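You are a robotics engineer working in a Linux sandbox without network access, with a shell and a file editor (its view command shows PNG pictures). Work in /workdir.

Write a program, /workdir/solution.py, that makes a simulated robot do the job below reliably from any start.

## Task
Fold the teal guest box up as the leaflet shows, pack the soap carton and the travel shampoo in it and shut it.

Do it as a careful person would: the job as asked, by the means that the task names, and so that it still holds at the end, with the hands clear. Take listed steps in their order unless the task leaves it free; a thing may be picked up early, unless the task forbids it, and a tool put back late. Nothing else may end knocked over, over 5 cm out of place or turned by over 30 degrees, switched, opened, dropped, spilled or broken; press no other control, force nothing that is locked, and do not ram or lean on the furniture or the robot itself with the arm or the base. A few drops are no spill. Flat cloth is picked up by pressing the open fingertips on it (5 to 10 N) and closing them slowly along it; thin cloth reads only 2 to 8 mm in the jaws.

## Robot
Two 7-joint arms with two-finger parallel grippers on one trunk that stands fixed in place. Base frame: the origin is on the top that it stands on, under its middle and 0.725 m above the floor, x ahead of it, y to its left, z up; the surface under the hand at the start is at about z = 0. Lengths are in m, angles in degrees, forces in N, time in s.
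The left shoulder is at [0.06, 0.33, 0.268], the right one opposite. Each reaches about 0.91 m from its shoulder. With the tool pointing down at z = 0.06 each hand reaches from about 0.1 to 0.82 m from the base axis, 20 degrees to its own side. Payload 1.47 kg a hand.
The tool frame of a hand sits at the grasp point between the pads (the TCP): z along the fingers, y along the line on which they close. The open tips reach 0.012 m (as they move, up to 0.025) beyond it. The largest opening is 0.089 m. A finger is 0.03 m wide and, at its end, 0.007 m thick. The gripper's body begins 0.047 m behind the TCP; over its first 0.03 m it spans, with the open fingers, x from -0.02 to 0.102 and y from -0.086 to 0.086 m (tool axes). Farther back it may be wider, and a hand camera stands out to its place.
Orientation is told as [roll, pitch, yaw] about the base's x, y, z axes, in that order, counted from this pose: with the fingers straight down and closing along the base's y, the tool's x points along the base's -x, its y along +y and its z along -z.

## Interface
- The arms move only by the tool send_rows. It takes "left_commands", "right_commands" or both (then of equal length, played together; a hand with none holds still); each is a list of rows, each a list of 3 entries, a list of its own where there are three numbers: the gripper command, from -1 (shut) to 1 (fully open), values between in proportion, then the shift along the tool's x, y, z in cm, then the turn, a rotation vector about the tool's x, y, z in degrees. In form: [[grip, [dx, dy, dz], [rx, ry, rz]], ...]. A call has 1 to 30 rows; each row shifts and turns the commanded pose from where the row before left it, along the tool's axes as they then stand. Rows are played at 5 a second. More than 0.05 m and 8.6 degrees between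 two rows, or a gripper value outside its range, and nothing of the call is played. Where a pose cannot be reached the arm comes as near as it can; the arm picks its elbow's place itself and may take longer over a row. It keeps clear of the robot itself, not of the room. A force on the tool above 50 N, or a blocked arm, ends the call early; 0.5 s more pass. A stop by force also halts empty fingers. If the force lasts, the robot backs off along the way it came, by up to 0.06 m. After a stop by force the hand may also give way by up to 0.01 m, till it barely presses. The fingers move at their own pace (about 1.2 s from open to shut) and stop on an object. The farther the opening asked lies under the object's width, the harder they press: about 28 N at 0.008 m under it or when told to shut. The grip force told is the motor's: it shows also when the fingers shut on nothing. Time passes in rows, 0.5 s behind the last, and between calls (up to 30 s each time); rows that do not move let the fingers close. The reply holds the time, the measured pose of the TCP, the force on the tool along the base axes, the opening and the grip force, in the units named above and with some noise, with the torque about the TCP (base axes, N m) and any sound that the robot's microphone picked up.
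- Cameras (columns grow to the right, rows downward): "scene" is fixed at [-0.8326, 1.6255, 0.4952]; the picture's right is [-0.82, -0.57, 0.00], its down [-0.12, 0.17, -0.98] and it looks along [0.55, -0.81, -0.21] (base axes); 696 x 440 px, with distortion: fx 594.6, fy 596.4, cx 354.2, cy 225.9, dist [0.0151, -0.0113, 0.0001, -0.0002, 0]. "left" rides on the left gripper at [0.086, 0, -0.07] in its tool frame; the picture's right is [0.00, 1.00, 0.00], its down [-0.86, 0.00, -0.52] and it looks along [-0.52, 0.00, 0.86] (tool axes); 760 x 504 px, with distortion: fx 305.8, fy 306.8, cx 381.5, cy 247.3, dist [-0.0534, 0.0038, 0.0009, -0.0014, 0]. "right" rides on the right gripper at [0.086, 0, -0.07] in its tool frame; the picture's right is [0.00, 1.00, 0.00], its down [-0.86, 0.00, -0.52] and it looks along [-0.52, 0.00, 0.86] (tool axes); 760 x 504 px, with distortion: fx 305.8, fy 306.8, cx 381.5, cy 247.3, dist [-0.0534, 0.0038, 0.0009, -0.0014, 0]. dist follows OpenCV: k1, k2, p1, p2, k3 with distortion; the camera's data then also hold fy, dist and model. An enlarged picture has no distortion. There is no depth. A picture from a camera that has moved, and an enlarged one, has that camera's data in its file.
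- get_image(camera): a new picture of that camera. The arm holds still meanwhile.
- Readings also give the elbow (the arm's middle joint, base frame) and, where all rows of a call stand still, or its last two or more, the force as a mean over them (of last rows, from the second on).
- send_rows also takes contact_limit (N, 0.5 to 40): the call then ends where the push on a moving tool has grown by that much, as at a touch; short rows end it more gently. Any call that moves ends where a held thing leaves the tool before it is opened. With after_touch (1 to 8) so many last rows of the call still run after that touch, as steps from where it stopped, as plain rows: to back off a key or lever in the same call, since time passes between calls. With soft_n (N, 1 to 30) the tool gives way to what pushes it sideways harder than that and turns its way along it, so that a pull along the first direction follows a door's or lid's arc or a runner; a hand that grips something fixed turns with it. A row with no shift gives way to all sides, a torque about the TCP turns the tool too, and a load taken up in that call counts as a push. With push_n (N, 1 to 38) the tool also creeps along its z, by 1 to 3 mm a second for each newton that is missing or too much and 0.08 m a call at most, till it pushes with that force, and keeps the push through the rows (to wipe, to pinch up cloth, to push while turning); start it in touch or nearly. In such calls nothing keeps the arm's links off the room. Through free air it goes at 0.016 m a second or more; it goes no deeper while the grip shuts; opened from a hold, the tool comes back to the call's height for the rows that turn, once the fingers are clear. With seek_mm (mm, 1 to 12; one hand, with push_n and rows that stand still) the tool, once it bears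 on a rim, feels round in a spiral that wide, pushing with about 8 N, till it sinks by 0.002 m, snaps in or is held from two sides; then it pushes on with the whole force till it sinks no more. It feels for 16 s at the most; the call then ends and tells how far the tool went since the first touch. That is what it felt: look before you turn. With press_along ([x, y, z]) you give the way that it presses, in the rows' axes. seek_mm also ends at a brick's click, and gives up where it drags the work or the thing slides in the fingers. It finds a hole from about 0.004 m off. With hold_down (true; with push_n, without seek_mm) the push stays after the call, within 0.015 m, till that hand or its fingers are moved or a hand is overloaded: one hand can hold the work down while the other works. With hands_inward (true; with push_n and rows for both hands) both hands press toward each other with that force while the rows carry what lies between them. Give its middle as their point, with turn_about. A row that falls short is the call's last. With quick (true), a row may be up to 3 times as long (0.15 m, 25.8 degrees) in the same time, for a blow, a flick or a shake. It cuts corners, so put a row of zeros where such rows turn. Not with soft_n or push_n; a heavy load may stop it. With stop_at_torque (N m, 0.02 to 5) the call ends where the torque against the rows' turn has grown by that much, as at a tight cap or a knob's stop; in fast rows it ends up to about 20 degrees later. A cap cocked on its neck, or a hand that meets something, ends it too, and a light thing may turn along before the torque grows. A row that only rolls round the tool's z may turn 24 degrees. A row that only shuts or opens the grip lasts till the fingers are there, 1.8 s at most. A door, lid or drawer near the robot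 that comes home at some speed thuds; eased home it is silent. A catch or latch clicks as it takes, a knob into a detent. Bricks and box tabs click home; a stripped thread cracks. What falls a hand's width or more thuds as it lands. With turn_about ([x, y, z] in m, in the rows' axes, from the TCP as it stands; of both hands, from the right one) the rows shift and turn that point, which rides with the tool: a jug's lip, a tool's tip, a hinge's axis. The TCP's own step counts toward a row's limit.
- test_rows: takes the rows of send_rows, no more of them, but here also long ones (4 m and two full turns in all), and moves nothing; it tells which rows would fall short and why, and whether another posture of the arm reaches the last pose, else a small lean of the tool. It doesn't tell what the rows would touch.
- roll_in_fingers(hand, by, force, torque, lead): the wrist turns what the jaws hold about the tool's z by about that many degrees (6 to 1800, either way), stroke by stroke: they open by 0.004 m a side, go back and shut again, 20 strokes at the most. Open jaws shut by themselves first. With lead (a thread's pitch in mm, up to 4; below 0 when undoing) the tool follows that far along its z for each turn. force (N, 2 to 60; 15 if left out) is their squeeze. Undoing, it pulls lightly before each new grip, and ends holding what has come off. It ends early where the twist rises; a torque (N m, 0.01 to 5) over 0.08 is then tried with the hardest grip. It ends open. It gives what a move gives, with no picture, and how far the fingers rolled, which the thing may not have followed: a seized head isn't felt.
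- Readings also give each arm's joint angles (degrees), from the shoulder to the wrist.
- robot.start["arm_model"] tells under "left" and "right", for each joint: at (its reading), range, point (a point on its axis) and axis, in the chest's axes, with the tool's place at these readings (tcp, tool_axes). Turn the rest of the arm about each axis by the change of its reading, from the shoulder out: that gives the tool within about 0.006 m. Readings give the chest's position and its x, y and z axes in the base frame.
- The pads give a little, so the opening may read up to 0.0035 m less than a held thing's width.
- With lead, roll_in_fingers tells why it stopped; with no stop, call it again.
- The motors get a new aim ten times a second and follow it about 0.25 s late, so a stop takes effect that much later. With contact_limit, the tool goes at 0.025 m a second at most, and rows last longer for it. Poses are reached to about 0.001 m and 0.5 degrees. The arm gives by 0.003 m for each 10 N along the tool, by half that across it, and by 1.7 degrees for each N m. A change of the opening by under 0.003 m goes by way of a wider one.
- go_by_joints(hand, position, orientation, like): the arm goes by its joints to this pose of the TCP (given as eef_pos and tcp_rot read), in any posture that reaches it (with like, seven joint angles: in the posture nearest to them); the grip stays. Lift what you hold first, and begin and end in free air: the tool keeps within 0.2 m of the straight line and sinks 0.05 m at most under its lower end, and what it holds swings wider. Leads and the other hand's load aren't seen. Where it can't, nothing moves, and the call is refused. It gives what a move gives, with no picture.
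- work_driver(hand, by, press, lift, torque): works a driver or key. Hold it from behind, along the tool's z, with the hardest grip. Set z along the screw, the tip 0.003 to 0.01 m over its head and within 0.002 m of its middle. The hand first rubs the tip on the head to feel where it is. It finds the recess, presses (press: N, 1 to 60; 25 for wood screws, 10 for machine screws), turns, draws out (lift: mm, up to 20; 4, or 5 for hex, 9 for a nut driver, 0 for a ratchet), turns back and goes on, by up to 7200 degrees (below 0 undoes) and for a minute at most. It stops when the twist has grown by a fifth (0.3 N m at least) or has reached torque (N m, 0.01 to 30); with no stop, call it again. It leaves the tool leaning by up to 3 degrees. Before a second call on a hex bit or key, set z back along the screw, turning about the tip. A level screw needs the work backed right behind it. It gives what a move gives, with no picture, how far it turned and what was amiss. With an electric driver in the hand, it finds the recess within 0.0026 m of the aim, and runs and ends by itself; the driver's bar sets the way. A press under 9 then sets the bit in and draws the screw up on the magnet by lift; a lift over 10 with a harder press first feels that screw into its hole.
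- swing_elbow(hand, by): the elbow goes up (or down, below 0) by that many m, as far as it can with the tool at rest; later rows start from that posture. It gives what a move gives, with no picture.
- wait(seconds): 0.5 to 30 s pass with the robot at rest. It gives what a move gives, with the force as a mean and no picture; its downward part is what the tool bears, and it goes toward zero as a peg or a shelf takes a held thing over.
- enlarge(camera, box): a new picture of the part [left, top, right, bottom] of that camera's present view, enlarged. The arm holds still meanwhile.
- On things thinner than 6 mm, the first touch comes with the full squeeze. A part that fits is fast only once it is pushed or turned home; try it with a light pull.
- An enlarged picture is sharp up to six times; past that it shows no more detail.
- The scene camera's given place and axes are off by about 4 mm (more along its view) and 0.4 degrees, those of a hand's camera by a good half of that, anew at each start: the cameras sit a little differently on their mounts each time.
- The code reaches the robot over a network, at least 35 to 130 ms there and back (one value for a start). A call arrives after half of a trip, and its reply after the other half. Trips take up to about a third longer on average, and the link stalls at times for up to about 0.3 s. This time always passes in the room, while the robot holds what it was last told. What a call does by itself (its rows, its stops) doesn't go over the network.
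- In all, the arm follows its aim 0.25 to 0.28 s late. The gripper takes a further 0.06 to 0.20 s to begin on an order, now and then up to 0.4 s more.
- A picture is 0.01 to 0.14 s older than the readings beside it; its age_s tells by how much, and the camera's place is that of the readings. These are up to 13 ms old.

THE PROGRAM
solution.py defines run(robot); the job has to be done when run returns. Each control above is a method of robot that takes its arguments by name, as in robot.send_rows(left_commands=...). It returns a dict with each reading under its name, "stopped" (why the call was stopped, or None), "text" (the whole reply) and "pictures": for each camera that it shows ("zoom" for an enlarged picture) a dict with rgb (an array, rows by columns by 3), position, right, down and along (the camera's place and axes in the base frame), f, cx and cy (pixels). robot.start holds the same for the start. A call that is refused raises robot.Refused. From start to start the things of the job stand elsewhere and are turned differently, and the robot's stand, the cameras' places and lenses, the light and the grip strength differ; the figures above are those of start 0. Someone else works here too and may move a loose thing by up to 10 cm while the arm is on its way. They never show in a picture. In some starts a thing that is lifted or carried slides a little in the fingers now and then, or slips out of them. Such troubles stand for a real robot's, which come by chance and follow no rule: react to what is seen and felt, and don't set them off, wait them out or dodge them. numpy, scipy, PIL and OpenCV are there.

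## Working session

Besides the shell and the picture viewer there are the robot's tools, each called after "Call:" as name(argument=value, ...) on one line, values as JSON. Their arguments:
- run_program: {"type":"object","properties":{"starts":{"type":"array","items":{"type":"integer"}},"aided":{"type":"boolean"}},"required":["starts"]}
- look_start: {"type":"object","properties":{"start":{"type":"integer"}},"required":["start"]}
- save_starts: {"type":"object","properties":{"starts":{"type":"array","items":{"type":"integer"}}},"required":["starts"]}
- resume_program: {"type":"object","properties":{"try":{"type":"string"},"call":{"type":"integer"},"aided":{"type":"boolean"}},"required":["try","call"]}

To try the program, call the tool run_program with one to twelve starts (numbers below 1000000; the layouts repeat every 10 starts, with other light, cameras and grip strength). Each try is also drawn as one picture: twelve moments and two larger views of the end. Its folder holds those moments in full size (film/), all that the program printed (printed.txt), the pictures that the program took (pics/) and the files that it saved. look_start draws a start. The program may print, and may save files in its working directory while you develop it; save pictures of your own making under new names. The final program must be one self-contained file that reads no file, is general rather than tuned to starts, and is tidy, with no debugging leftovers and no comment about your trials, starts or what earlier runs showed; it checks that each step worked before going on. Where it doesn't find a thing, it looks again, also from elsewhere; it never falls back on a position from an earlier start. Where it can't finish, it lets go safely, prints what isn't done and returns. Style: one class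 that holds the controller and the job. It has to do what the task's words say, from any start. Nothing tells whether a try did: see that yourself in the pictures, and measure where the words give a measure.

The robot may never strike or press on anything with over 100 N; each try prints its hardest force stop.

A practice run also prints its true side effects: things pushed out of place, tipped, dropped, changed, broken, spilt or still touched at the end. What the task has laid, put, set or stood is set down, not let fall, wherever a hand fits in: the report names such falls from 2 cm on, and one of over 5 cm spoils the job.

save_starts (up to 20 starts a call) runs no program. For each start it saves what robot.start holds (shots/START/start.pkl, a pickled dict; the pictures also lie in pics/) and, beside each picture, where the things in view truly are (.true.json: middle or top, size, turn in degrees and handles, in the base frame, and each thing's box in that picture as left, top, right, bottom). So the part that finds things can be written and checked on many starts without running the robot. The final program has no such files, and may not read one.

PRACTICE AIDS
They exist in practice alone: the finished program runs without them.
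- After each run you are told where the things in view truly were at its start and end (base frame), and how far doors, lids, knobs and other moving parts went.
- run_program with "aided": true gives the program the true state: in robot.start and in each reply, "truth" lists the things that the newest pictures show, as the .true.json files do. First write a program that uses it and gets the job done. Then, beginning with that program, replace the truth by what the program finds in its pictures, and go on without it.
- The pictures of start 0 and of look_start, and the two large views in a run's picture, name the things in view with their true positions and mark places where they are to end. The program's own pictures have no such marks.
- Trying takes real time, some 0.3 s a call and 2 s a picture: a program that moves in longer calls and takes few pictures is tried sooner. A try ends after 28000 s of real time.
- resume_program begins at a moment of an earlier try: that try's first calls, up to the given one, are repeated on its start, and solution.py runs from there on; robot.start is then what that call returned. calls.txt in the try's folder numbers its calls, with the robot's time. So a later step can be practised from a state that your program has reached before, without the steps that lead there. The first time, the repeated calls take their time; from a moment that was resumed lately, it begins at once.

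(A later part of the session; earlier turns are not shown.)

```bash
cd /workdir/dev; wc -l src/*; cat src/00_head.py src/10_arms.py
```

```text
   219 src/00_head.py
   361 src/10_arms.py
    51 src/20_card.py
   346 src/25_see.py
    63 src/30_look.py
   329 src/40_flat.py
   108 src/50_walls.py
   150 src/60_items.py
   140 src/70_lid.py
    60 src/80_job.py
    80 src/90_dbg.py
  1907 total
"""Folds the teal guest box from its flat blank, packs soap and shampoo, and shuts it.

World lengths are in metres. Places on the box are in millimetres in the box's own frame:
u to its right, v towards the lid, z up, from the middle of its floor.
"""
import re
from collections import namedtuple
from contextlib import suppress

import cv2
import numpy as np
from scipy.optimize import minimize
from scipy.spatial.transform import Rotation

HANDS = ("left", "right")
SIDE = {"left": 1, "right": -1}
OTHER = {"left": "right", "right": "left"}
X, Y, Z = np.eye(3)
OPEN = 0.089
FINGER = 0.03               # a finger's width
ROW_TIME = 0.2
FRONT_LIMIT = 0.37          # the blank stays behind this x: the leaflet or the table's edge is there
DRAG_FOLLOWS = 0.68         # the share of a dragging stroke that the blank follows
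PRELOAD = 0.0025
FLAT_WORK, FRONT_WORK, BOX_WORK = 0.19, 0.26, 0.29      # x of the box's middle at three stages of the job
# Card springs back: how far each kind of flap is creased, where it should rest then, and the least that will do.
Crease = namedtuple("Crease", "angle rest least")
CREASES = {"front": Crease(166, 81, 74), "front ear": Crease(168, 88, 68), "back ear": Crease(161, 85, 72),
           "inner": Crease(97, 39, 28), "wing": Crease(179, 94, 84), "tuck": Crease(103, 54, 40)}
SPRING = 0.6                # the share of any further creasing that stays
HELD = 10                   # the lid leans this far from upright while its wings are creased
CLOSING = (0.27, 0.11, 86)  # to be shut, the box stands at this x and y and is turned this far, its front to one hand
AJAR = 58                   # the lid leans this far from upright while its tuck flap is bent in
ITEMS = {"soap": (0.082, 0.052, 0.024), "shampoo": (0.103, 0.042, 0.022)}
ENOUGH_OF = {"soap": 2000, "shampoo": 260}      # pixels of its colour that place an item well
ELBOW_ROOM = 0.425          # the elbows stay this near the middle: a wall may stand beside an arm
MOST_SWING = 44             # the arm does not keep its elbow swung farther than this
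HAND_OUTLINE = np.array([(x, side * y, z) for side in (1, 0, -1) for x, y, z in (
    (0.015, 0.055, 0.012), (-0.015, 0.055, 0.012), (0.02, 0.086, -0.05), (-0.02, 0.086, -0.05), (0.11, 0.025, -0.08),
    (-0.058, 0.022, -0.1), (0.03, 0.03, -0.2), (-0.03, 0.03, -0.2))])
MOUNT_DOUBT = (0.0025, 0.0025, 0.004, 0.005, 0.005, 0.005)   # how far (m, radians) a hand's camera may sit askew
# Where the fingertips go to look round: x, distance from the middle, z, and how far the camera is turned outward.
VIEWPOINTS = ((0.3, 0.16, 0.24, 0), (0.29, 0.14, 0.21, 90), (0.29, 0.48, 0.26, 0), (0.3, 0.3, 0.3, -35),
              (0.25, 0.6, 0.22, 10), (0.37, 0.15, 0.33, 25))
POLE = (np.array([0.0, 0.0, 0.1]), np.array([-0.1, 0.0, 0.7]))

# A hand's state: the point midway between the fingertips, the tool's axes, and the opening.
Pose = namedtuple("Pose", "tip axes gap")
# A hand camera's view: its place, axes and lens, and maps of what is hidden, of teal's edges and of each colour.
View = namedtuple("View", "hand place axes lens hidden slopes colours")
# Soap or shampoo as it lies: its middle, the heading of its length, and its length, width and height.
Item = namedtuple("Item", "centre yaw size")
# A hold on an item: the hand's pose as it took it, over which end its camera is, and how far it leans.
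Grip = namedtuple("Grip", "name hand grasp camera lean")

# A panel of the flat blank: what it hangs on, a point of that crease, the way out from it, its outline.
Panel = namedtuple("Panel", "parent crease out outline")
Edges = namedtuple("Edges", "outline panel point out cut")
CARD = 1.9
HALF_U, HALF_V, WALL, EAR = 90.6, 58.3, 58.3, 54.5


def draw_blank():
    def both_sides(half):
        return half + [(-u, v) for u, v in half[::-1]]

    notch = [(11 * np.cos(a), -116.6 + 11 * np.sin(a)) for a in (1.3, 0.8, 0.4, 0.0)]
    corner = [(56.2 + 22 * np.cos(a), 262 + 22 * np.sin(a)) for a in np.linspace(0, np.pi / 2, 5)]
    blank = {
        "floor": Panel(None, (0, 0), (0, 1), both_sides([(90.75, -58.5), (90.75, 58.5)])),
        "front": Panel("floor", (0, -58.5), (0, -1), both_sides(notch + [(88.5, -116.6), (88.5, -58.5)])),
        "back": Panel("floor", (0, 58.5), (0, 1), both_sides([(88.5, 58.5), (88.5, 116.5)])),
        "lid": Panel("back", (0, 116.5), (0, 1), both_sides([(82.5, 116.5), (82.5, 231.3)])),
        "tuck": Panel("lid", (0, 231.3), (0, 1), both_sides([(78.2, 231.3)] + corner)),
    }
    ear = [(88.5, 60.5), (138, 61), (142.8, 65), (142.8, 98.9), (118, 112.8), (88.5, 114.9)]
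    wing = [(82.5, 119.8), (92, 121.1), (101, 126), (110, 134), (122.8, 150.5), (132.3, 167.8), (132.3, 209), (82.5, 227)]
    for side in (1, -1):
        for name, parent, crease, outline in (
                ("front ear", "front", (88.5, -88), [(u, -v) for u, v in ear]),
                ("back ear", "back", (88.5, 88), ear),
                ("outer", "floor", (90.75, 0), [(90.75, -59.2), (148.9, -59.2), (148.9, 59.2), (90.75, 59.2)]),
                ("rim", ("outer", side), (148.9, 0), [(148.9, -57), (153.6, -56), (153.6, 56), (148.9, 57)]),
                ("inner", ("rim", side), (153.6, 0), [(153.6, -56), (210.4, -53), (210.4, 53), (153.6, 56)]),
                ("wing", "lid", (82.5, 185), wing)):
            blank[name, side] = Panel(parent, (side * crease[0], crease[1]), (side, 0),
                                      [(side * u, v) for u, v in outline][::side])
    return {name: Panel(p.parent, np.r_[p.crease, CARD / 2], np.r_[p.out, 0.0],
                        np.c_[p.outline, np.full(len(p.outline), CARD / 2)]) for name, p in blank.items()}


def map_blank():
    """A picture of the flat blank, two pixels to the mm, that holds each panel's number."""
    numbers = np.full((1200, 1200), -1, np.int16)
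    for number, outline in PANELS + [(-1, slot) for slot in SLOTS]:
        cv2.fillPoly(numbers, [np.round(16 * (2 * outline[:, :2] + 599.5)).astype(np.int32)], number, shift=4)
    return numbers


def panel_at(points):
    column, row = np.clip(np.nan_to_num(2 * points[:, :2]) + 600, 0, 1199).astype(int).T
    return BLANK_MAP[row, column]


def trace_blank():
    """Points along all outlines: the outline's and the panel's number, the way out, and whether it is a cut edge."""
    rows = []
    for index, (number, outline) in enumerate(PANELS + [(NAMES.index("floor"), slot) for slot in SLOTS]):
        for start, end in zip(outline, np.roll(outline, -1, axis=0)):
            count = int(np.ceil(np.linalg.norm(end - start) / 7))
            rows += [np.r_[index, number, start + (end - start) * share, np.cross(end - start, Z)]
                     for share in (np.arange(count) + 0.5) / max(count, 1)]
    rows = np.array(rows)
    outlines, panels, points, outs = rows[:, 0].astype(int), rows[:, 1].astype(int), rows[:, 2:5], rows[:, 5:]
    outs /= np.linalg.norm(outs, axis=1)[:, None]
    outs[panel_at(points + 1.5 * outs) == panels] *= -1
    beyond = panel_at(points + 1.5 * outs)
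    parents = np.array([NAMES.index(panel.parent or name) for name, panel in BLANK.items()])
    return Edges(outlines, panels, points, outs, (beyond < 0) | ((parents[beyond] != panels) & (parents[panels] != beyond)))


def hangs_on(name, other):
    return name is not None and (name == other or hangs_on(BLANK[name].parent, other))


BLANK = draw_blank()
NAMES = list(BLANK)
HANGS_ON = np.array([[hangs_on(name, other) for other in NAMES] for name in NAMES])
PANELS = list(enumerate(panel.outline for panel in BLANK.values()))
SLOTS = [np.array([(u * 85.2, v * 21.5, CARD / 2), (u * 89.4, v * 21.5, CARD / 2), (u * 89.4, v * 44.2, CARD / 2),
                   (u * 85.2, v * 44.2, CARD / 2)]) for u in (1, -1) for v in (1, -1)]
BLANK_MAP = map_blank()
EDGES = trace_blank()


def item_parts(name, size):
    """The corners of an item's convex parts about its middle, and whether each part has the item's colour."""
    def block(xs, ys=(-0.5, 0.5), zs=(-0.5, 0.5)):
        corners = np.array([(x, y, z) for x in xs for y in ys for z in zs]) * ITEMS[name]
        return corners if size[1] > size[2] else corners[:, [0, 2, 1]]

    if name == "soap":
        return [(block((-0.5, 0.5)), 1)]
    cap = np.array([(x * size[0], 0.009 * cosd(a), 0.009 * sind(a)) for x in (0.33, 0.5) for a in range(0, 360, 45)])
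    bands = [(block((-0.495, -0.405), (-0.46, 0.46), [face]), 1) for face in (-0.5, 0.5)]
    return [(cap, 1), (block((-0.405, 0.33)), 0), (block((-0.495, -0.405)), 0)] + bands


class Failed(Exception):
    """A step did not work and may be tried again."""


class GiveUp(Exception):
    """A step did not work, even when tried again."""


def turn(axis, degrees):
    axis = np.asarray(axis, float)
    return Rotation.from_rotvec(axis / np.linalg.norm(axis) * np.radians(degrees)).as_matrix()


def unit(vector):
    return np.asarray(vector, float) / np.linalg.norm(vector)


def heading(vector):
    return np.degrees(np.arctan2(vector[1], vector[0]))


def wrap(degrees):
    return (degrees + 180.0) % 360.0 - 180.0


def cosd(degrees):
    return np.cos(np.radians(degrees))


def sind(degrees):
    return np.sin(np.radians(degrees))


def tool(camera, fingers=-Z):
    """Tool axes with the fingers pointing along `fingers` and the camera on the side `camera`."""
    z = unit(fingers)
    x = unit(camera - z * np.dot(camera, z))
    return np.column_stack([x, np.cross(z, x), z])


def finger_length(gap):
    """How far the fingertips reach beyond the TCP; they swing forward as they shut."""
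    return np.sqrt(0.0546 ** 2 - (gap / 2 - 0.0089) ** 2) - 0.0293


def tcp_of(pose):
    return pose.tip - pose.axes[:, 2] * finger_length(pose.gap)


def lifted(pose, height):
    return pose._replace(tip=pose.tip + Z * height)


def drawn_back(pose, distance):
    return pose._replace(tip=pose.tip - pose.axes[:, 2] * distance)


def stand_off(normal):
    """How far (mm) the axis of shut fingers is from a card that they touch; `normal` is in the tool's x, y."""
    x, y = np.abs(normal)
    return CARD / 2 + max(15 * x + 4 * y, 6 * x + 12.5 * y)


def kind(name):
    return name if isinstance(name, str) else name[0]


def springs_back_to(name, degrees):
    return CREASES[kind(name)].rest + SPRING * (degrees - CREASES[kind(name)].angle)


class Job:
    def __init__(self, robot):
        self.robot = robot
        self.reply = robot.start
        self.arm_model = robot.start["arm_model"]
        self.chest = np.array(robot.start["chest position"])
        self.aim = {hand: self.measured(hand) for hand in HANDS}
        self.room = {hand: max(ELBOW_ROOM, SIDE[hand] * self.aim[hand].tip[1]) for hand in HANDS}
        self.work_y = 0.025 * np.sign(self.room["left"] - self.room["right"])
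        self.roomy_side = 1 if self.work_y >= 0 else -1
        for hand in HANDS:
            self.room[hand] += max(0.0, self.crowding(hand, self.joints(hand))[0])
        self.centre, self.axes = None, None
        self.folds, self.last_seen = dict.fromkeys(BLANK, 0.0), dict.fromkeys(BLANK, 0.0)
        self.mounts = {hand: np.zeros(6) for hand in HANDS}
        self.crease_angles = {name: CREASES[kind(name)].angle for name in BLANK if kind(name) in CREASES}
        self.lost, self.unsure = {"box", *ITEMS}, True
        self.items, self.packed, self.held, self.no_good = {}, {}, None, []
        self.holder, self.clicks, self.rolled, self.locked = None, 0, set(), []
        self.dbg_init()  #dbg

    # ------------------------------------------------------------------ readings

    def measured(self, hand, gap=None):
        gap = self.width(hand) if gap is None else gap
        axes = Rotation.from_euler("xyz", self.reply[hand + "_tcp_rot"], degrees=True).as_matrix() @ tool(-X)
        return Pose(np.array(self.reply[hand + "_eef_pos"]) + axes[:, 2] * finger_length(gap), axes, gap)

    def width(self, hand):
        return float(np.clip(self.reply[hand + "_gripper_width"], 0.0, OPEN))

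    def force(self, hand):
        return np.array(self.reply[hand + "_ft_force"])

    def joints(self, hand):
        return np.array(self.reply[hand + "_joint angles"], float)

    def resync(self, hand):
        """After a touch the commanded pose is known only roughly, till the next move by joints."""
        self.aim[hand] = self.measured(hand, self.aim[hand].gap)

    # ------------------------------------------------------------------ the arms' postures

    def shoulder(self, hand):
        return self.chest + self.arm_model[hand]["point"][0]

    def chain(self, hand, joints):
        """TCP, tool axes, and a point and the direction of each joint's axis."""
        model = self.arm_model[hand]
        own_axes = np.array(model["axis"]) / np.linalg.norm(model["axis"], axis=1)[:, None]
        steps = Rotation.from_rotvec(own_axes * np.radians(joints - np.array(model["at"]))[:, None]).as_matrix()
        frame, origin, points, axes = np.eye(3), self.chest, [], []
        for point, axis, step in zip(np.array(model["point"]), own_axes, steps):
            points.append(origin + frame @ point)
            axes.append(frame @ axis)
            origin, frame = origin + frame @ (point - step @ point), frame @ step
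        return origin + frame @ model["tcp"], frame @ np.array(model["tool_axes"]).T, np.array(points), np.array(axes)

    def crowding(self, hand, joints):
        """By how much (m) the arm reaches towards a wall, the camera pole or a joint's end."""
        tcp, _, points, axes = self.chain(hand, joints)
        room = max(self.room[hand], SIDE[hand] * tcp[1])
        across = abs(axes[3][1])
        elbow = SIDE[hand] * points[3][1] + 0.1 * across + 0.05 * np.sqrt(1.0 - min(across, 1.0) ** 2)
        upper_arm = SIDE[hand] * (0.25 * points[1][1] + 0.75 * points[2][1]) + 0.05
        limbs = np.array([points[2], points[3], (points[3] + points[4]) / 2, points[4]]) - POLE[0]
        along = unit(POLE[1] - POLE[0])
        from_pole = np.linalg.norm(limbs - np.outer(limbs @ along, along), axis=1)
        low, high = np.array(self.arm_model[hand]["range"]).T
        ends = (np.maximum(low - joints, joints - high) + 4.0) * 0.002
        behind = -0.1 - 0.8 * max(points[3][2] - 0.35, 0.0) - points[3][0]
        line = unit(points[5] - points[1])
        sideways = unit(np.cross(Z, line)) @ unit(np.cross(np.cross(line, points[3] - points[1]), line))
        swung = 0.3 * (abs(sideways) - sind(MOST_SWING))
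        folded = 0.205 - np.linalg.norm((points[6] - points[0])[:2])
        twisted = 0.0003 * (abs(joints[2]) - 90)
        return np.r_[elbow - room, upper_arm - room, behind, swung, [0.11, 0.14, 0.09, 0.09] - from_pole, folded, twisted, ends]

    def solve(self, hand, joints, pose, steps, aside=None):
        """The posture at `pose` that takes the least motion, or has the elbow `aside` m out of the arm's plane."""
< truncated lines 313-341 >
... bearing = -SIDE[hand] * heading(poses[0].tip - self.shoulder(hand))
        seed = np.array([bearing, -10.0, 0.0, 140.0, 0.0, 50.0, SIDE[hand] * self.wrist_angle(hand, poses[0])])
        upright, found = self.solve(hand, seed, poses[0], 10, 0.0), []
        for offsets in ((0.0, 0.03, 0.06, 0.09, 0.12, 0.15, 0.18), (-0.04, -0.08, -0.12)):
            joints = upright
            for aside in offsets:
                joints = self.solve(hand, joints, poses[0], 6, aside)
                if abs(joints[2]) > 90:
                    joints = joints * [1, -1, 1, 1, 1, 1, 1] + [180, 0, 180, 0, 0, 0, 0]
                joints[::2] = wrap(joints[::2])
                found.append((self.worst_crowding(hand, joints, poses), joints))
                if found[-1][0] < -0.005:
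                    return found[-1]
        return min(found, key=lambda option: option[0])

    # ------------------------------------------------------------------ moving

    @staticmethod
    def row(last, pose):
        shift = 100 * last.axes.T @ (tcp_of(pose) - tcp_of(last))
        twist = Rotation.from_matrix(last.axes.T @ pose.axes).as_rotvec(degrees=True)
        return [float(np.clip(2 * pose.gap / OPEN - 1, -1, 1)), shift.tolist(), twist.tolist()]

    def play(self, paths, resumes=4, **options):
        """Plays {hand: [Pose, ...]}, a row for each pose. Returns why it stopped, or None.

        It goes on after a stop that is no obstacle: card leaving the fingers, or a jolt on the holding hand.
        """
        count = max(len(path) for path in paths.values())
        paths = {hand: list(path) + [path[-1]] * (count - len(path)) for hand, path in paths.items()}
        if self.holder in paths:
            self.holder = None
        for first in range(0, count, 30):
            commands = {}
            for hand, path in paths.items():
                poses = [self.aim[hand]] + path[first:first + 30]
                commands[hand + "_commands"] = [self.row(*pair) for pair in zip(poses, poses[1:])]
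                self.aim[hand] = poses[-1]
            self.reply = self.robot.send_rows(**commands, **options)
            self.dbg_row(paths, options)  #dbg
            self.clicks += sum(line.count("click") for line in self.reply["text"].splitlines() if "heard" in line)
            stopped = self.reply["stopped"]
            if not stopped:
                continue
            jolted, at_row = f"({self.holder} hand)" in stopped, re.search(r"row (\d+)", stopped)
            if resumes and at_row and (jolted or "left the tool" in stopped):
                row = first + int(at_row[1]) - 1
                self.aim.update({hand: self.measured(hand, path[row].gap) for hand, path in paths.items()})
                if jolted:
                    self.resync(self.holder)
                    self.press_on(self.holder)
                return self.play({hand: self.line(self.aim[hand], [path[row]], 0.04) + path[row + 1:]
                                  for hand, path in paths.items()}, resumes - 1, **options)
            for hand in paths:
                self.resync(hand)
            return stopped
        return None

    @staticmethod
    def line(start, goals, speed=0.2, spin=40.0):
        """Rows along straight lines from `start` through the poses `goals`."""
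        path = []
        for goal in goals:
            twist = Rotation.from_matrix(start.axes.T @ goal.axes).as_rotvec()
            angle = np.linalg.norm(twist)
            length = np.linalg.norm(goal.tip - start.tip)
            swing = length + 0.025 * angle + abs(finger_length(goal.gap) - finger_length(start.gap))
            time = max(length / speed, swing / 0.24, np.degrees(angle) / spin, abs(goal.gap - start.gap) / 0.07)
            count = max(1, int(np.ceil(time / ROW_TIME - 1e-6)))
            for share in np.arange(1, count + 1) / count:
                path.append(Pose(start.tip + (goal.tip - start.tip) * share,
                                 start.axes @ Rotation.from_rotvec(twist * share).as_matrix(),
                                 start.gap + (goal.gap - start.gap) * share))
            start = goal
        return path

    def move(self, hand, *goals, speed=0.2, spin=40.0, **options):
        return self.play({hand: self.line(self.aim[hand], goals, speed, spin)}, **options)

    def shifted(self, hand, by):
        return self.aim[hand]._replace(tip=self.aim[hand].tip + by)

    def set_gap(self, hand, gap):
        """Opens or shuts the fingers with their tips staying at their height."""
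        goal = self.aim[hand]._replace(gap=gap)
        return self.play({hand: self.line(self.aim[hand], [goal]) + [goal] * 2})

    def rise(self, hand, height):
        """Lifts the fingertips straight up to at least `height`."""
        if self.aim[hand].tip[2] < height - 0.002:
            self.move(hand, self.shifted(hand, Z * (height - self.aim[hand].tip[2])))
        self.true_up(hand)

    def true_up(self, hand):
        """In free air: takes out what touches and rows that fell short have left of an error."""
        aim, now = self.aim[hand], self.measured(hand, self.aim[hand].gap)
        twist = Rotation.from_matrix(aim.axes.T @ now.axes).magnitude()
        if np.linalg.norm(aim.tip - now.tip) + 0.05 * twist > 0.0018:
            self.by_joints(hand, aim, self.joints(hand))

    def at_arms_length(self, hand, pose, least):
        outward = (pose.tip - self.shoulder(hand)) * [1, 1, 0]
        return pose._replace(tip=pose.tip + unit(outward) * max(0.0, least - np.linalg.norm(outward)))

    def level_path(self, hand, goal):
        """Rows to `goal` that pass round the arm's own base and turn the wrist the way it can go."""
        start, shoulder = self.aim[hand], self.shoulder(hand)
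        wrist = [self.wrist_angle(hand, pose) for pose in (start, goal)]
        bearing = [heading(pose.tip - shoulder) for pose in (start, goal)]
        reach = [np.linalg.norm((pose.tip - shoulder)[:2]) for pose in (start, goal)]
        yaw = wrist[1] - wrist[0] + bearing[1] - bearing[0]
        lean = Rotation.from_matrix(start.axes.T @ turn(Z, -yaw) @ goal.axes).as_rotvec()
        stages = []
        for share in np.linspace(0, 1, 2 + int(max(abs(yaw), 3 * abs(bearing[1] - bearing[0])) / 40))[1:]:
            axes = turn(Z, yaw * share) @ start.axes @ Rotation.from_rotvec(lean * share).as_matrix()
            stage = Pose(start.tip + (goal.tip - start.tip) * share, axes, goal.gap)
            stages.append(self.at_arms_length(hand, stage, min(0.26, *reach)))
        return self.line(start._replace(gap=goal.gap), stages)

    def by_joints(self, hand, pose, posture):
        """Goes to the pose in the posture nearest to `posture`. False if the arm finds no way."""
        orientation = Rotation.from_matrix(pose.axes @ tool(-X).T).as_euler("xyz", degrees=True)
        try:
            self.reply = self.robot.go_by_joints(hand=hand, position=tcp_of(pose).tolist(),
                                                 orientation=orientation.tolist(), like=posture.tolist())
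        except self.robot.Refused:
            self.log('   <refused', hand, pose.tip, str(__import__('sys').exc_info()[1])[:200])  #dbg
            return False
        self.aim[hand], self.holder = pose, None if self.holder == hand else self.holder
        self.dbg_row({hand: [pose]}, {"joints": posture.round()})  #dbg
        return True

    def joint_route(self, hand, across, posture):
        """Stations on or above the rows `across`, with postures, between which the arm sags and swings out least."""
        routes, now = [], self.joints(hand)
        allowed = max(0.0, *(self.crowding(hand, joints).max() for joints in (now, posture)))
        for count, anew in ((1, False), (2, False), (2, True), (3, False), (3, True), (5, False), (5, True)):
            stations = [self.at_arms_length(hand, lifted(across[max(len(across) * k // count - 1, 0)], 0.01), 0.265)
                        for k in range(1, count)]
            postures = [self.best_posture(hand, [station])[1] if anew else
                        self.solve(hand, now + (posture - now) * (k + 1) / count, station, 6)
                        for k, station in enumerate(stations)] + [posture]
            passed = [first + share * (second - first) for first, second in zip([now] + postures, postures)
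                      for share in (0.25, 0.5, 0.75, 1.0)]
            lowest = min(self.chain(hand, joints)[0][2] for joints in passed)
            sag = min(tcp_of(self.aim[hand])[2], tcp_of(across[-1])[2]) - lowest
            trouble = max(sag - 0.008, max(self.crowding(hand, joints).max() for joints in passed) - allowed - 0.006)
            routes.append((max(trouble, 0.0) + 0.001 * count, sag, list(zip(stations + across[-1:], postures))))
            if trouble < 0.002:
                break
        self.log('   <route', hand, [round(float(route[0]), 3) for route in routes])  #dbg
        return min(routes, key=lambda route: route[0])[1:]

    def travel(self, hand, goal, height, then=()):
        """Up to `height`, across, and down to `goal`, in a posture that also suits the poses `then`."""
        self.rise(hand, height)
        above = goal._replace(tip=np.r_[goal.tip[:2], max(height, goal.tip[2])])
        across = self.level_path(hand, above)
        down = self.line(above, [goal]) if above.tip[2] > goal.tip[2] else []
        last = then[-1] if then else goal
        ahead = down + self.line(goal, [*then, last._replace(tip=np.r_[last.tip[:2], max(height, 0.1, last.tip[2])])])
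        if self.worst_crowding(hand, self.joints(hand), across + ahead) < 0.002:
            stopped = self.play({hand: across + down})
        else:
            if abs(self.aim[hand].gap - goal.gap) > 0.001:
                self.play({hand: self.line(self.aim[hand], [self.aim[hand]._replace(gap=goal.gap)])})
            posture = self.best_posture(hand, [above] + ahead)[1]
            sag, route = self.joint_route(hand, across, posture)
            if sag > 0.02 and height < 0.15:
                return self.travel(hand, goal, height + max(sag, 0.04), then)
            arrived = [self.by_joints(hand, *station) for station in route][-1]
            if not arrived:
                detour = Pose(np.array([0.29, SIDE[hand] * 0.3, max(0.2, height)]), tool(X), goal.gap)
                self.by_joints(hand, detour, self.best_posture(hand, [detour])[1])
                if not self.by_joints(hand, above, posture):
                    raise Failed(f"the {hand} arm finds no way")
            stopped = self.reply["stopped"] or (self.play({hand: down}) if down else None)
        if stopped or np.linalg.norm(self.measured(hand, goal.gap).tip - goal.tip) > 0.006:
            self.resync(hand)
            raise Failed(f"the {hand} arm did not get where it was sent")

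    def reachable(self, hand, pose):
        """Asks the robot whether some posture of the arm reaches the pose."""
        text = self.robot.test_rows(**{hand + "_commands": [self.row(self.aim[hand], pose)]})["text"]
        self.log('   <test', hand, pose.tip.round(3), text[:260])  #dbg
        return "fall short" not in text or "another posture" in text

    def park(self, hand, y=0.25):
        side = SIDE[hand]
        camera = side * Y if y < 0.3 else X
        self.travel(hand, Pose(np.array([0.29, side * y, 0.12]), tool(camera), self.aim[hand].gap), 0.1)

    def touch_down(self, hand, floor=-0.003, speed=0.015):
        """Lowers the hand gently till it touches, but no lower than `floor`. True at a touch."""
        last = self.aim[hand]
        stopped = self.move(hand, self.shifted(hand, Z * (floor - last.tip[2])), speed=speed, contact_limit=3)
        self.aim[hand] = last._replace(tip=np.r_[last.tip[:2], self.aim[hand].tip[2]])
        return bool(stopped)

    def press_against(self, hand, direction, most, force=6.0):
        """Steps along the table till an edge pushes back with `force`. False if none does within `most`."""
        gone, table = 0.0, self.measured(hand).tip[2]
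        while gone < most:
            bearing, risen = max(self.force(hand)[2], 0.0), self.measured(hand).tip[2] - table
            missing = force + np.dot(self.force(hand), direction) + 0.5 * bearing
            if missing < 0 and risen < 0.0006:
                return True
            step = np.clip(missing * 0.0004, 0.0006 * (missing > 0), 0.0025)
            sink = min(risen, 0.001) if risen >= 0.0006 else -0.0003 * max(bearing - 3.5, 0.0)
            self.play({hand: [self.shifted(hand, direction * step - Z * sink)] * 3})
            gone += max(step, 0.001)
        return missing < 2

    def hold_down(self, hand, point, axes):
        """Pins the card to the table with shut fingers; the push stays till the hand is moved."""
        low = Pose(point + Z * 0.008, axes, 0.0)
        self.travel(hand, lifted(low, 0.082), 0.09, then=[low])
        posture = self.solve(hand, self.joints(hand), low, 6)
        if abs(posture[1]) < 15 and abs(posture[2]) > 60:       # so near the shoulder's singularity the arm trembles
            self.by_joints(hand, self.aim[hand], self.solve(hand, self.joints(hand), self.aim[hand], 8, 0.15))
        self.move(hand, low)
        self.touch_down(hand)
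        self.press_on(hand)

    def press_on(self, hand):
        self.move(hand, self.shifted(hand, -Z * 0.0003 * max(12 - self.force(hand)[2], 0)), speed=0.008)
        for _ in range(3):
            if not self.play({hand: [self.aim[hand]] * 5}, push_n=18, hold_down=True):
                break
        self.resync(hand)
        self.holder = hand

    def ease(self, hand, points):
        """How far (m) points lie inside the part of the table where an upright hand works easily."""
        points = np.asarray(points)[..., :2]
        own, other = (np.linalg.norm(points - self.shoulder(h)[:2], axis=-1) for h in (hand, OTHER[hand]))
        nearest = 0.25 if self.room[hand] < 0.55 else 0.22
        return np.minimum.reduce([own - nearest, 0.6 - own, other - 0.22, np.linalg.norm(points, axis=-1) - 0.14,
                                  points[..., 0] - 0.11, 0.33 - points[..., 0]])

    def body_clearance(self, pose):
        """How far (m) a hand stays from the arms' bases and the camera pole."""
        outline = tcp_of(pose) + HAND_OUTLINE @ pose.axes.T
        bases = [np.linalg.norm((outline - self.shoulder(hand))[:, :2], axis=1).min() - 0.065 for hand in HANDS]
        return min(*bases, np.linalg.norm(outline[:, :2] - [0.015, 0.0], axis=1).min() - 0.05)

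    def make_room(self, hand, *points):
        """Parks the other hand if it is near the way of this one to the points."""
        side, other = SIDE[hand], self.aim[OTHER[hand]].tip
        farthest = max(-side * point[1] for point in points)
        if other[0] > 0.1 and -side * other[1] < min(farthest + 0.17, 0.34):
            self.park(OTHER[hand], 0.25 if farthest < 0.08 else 0.345)
```

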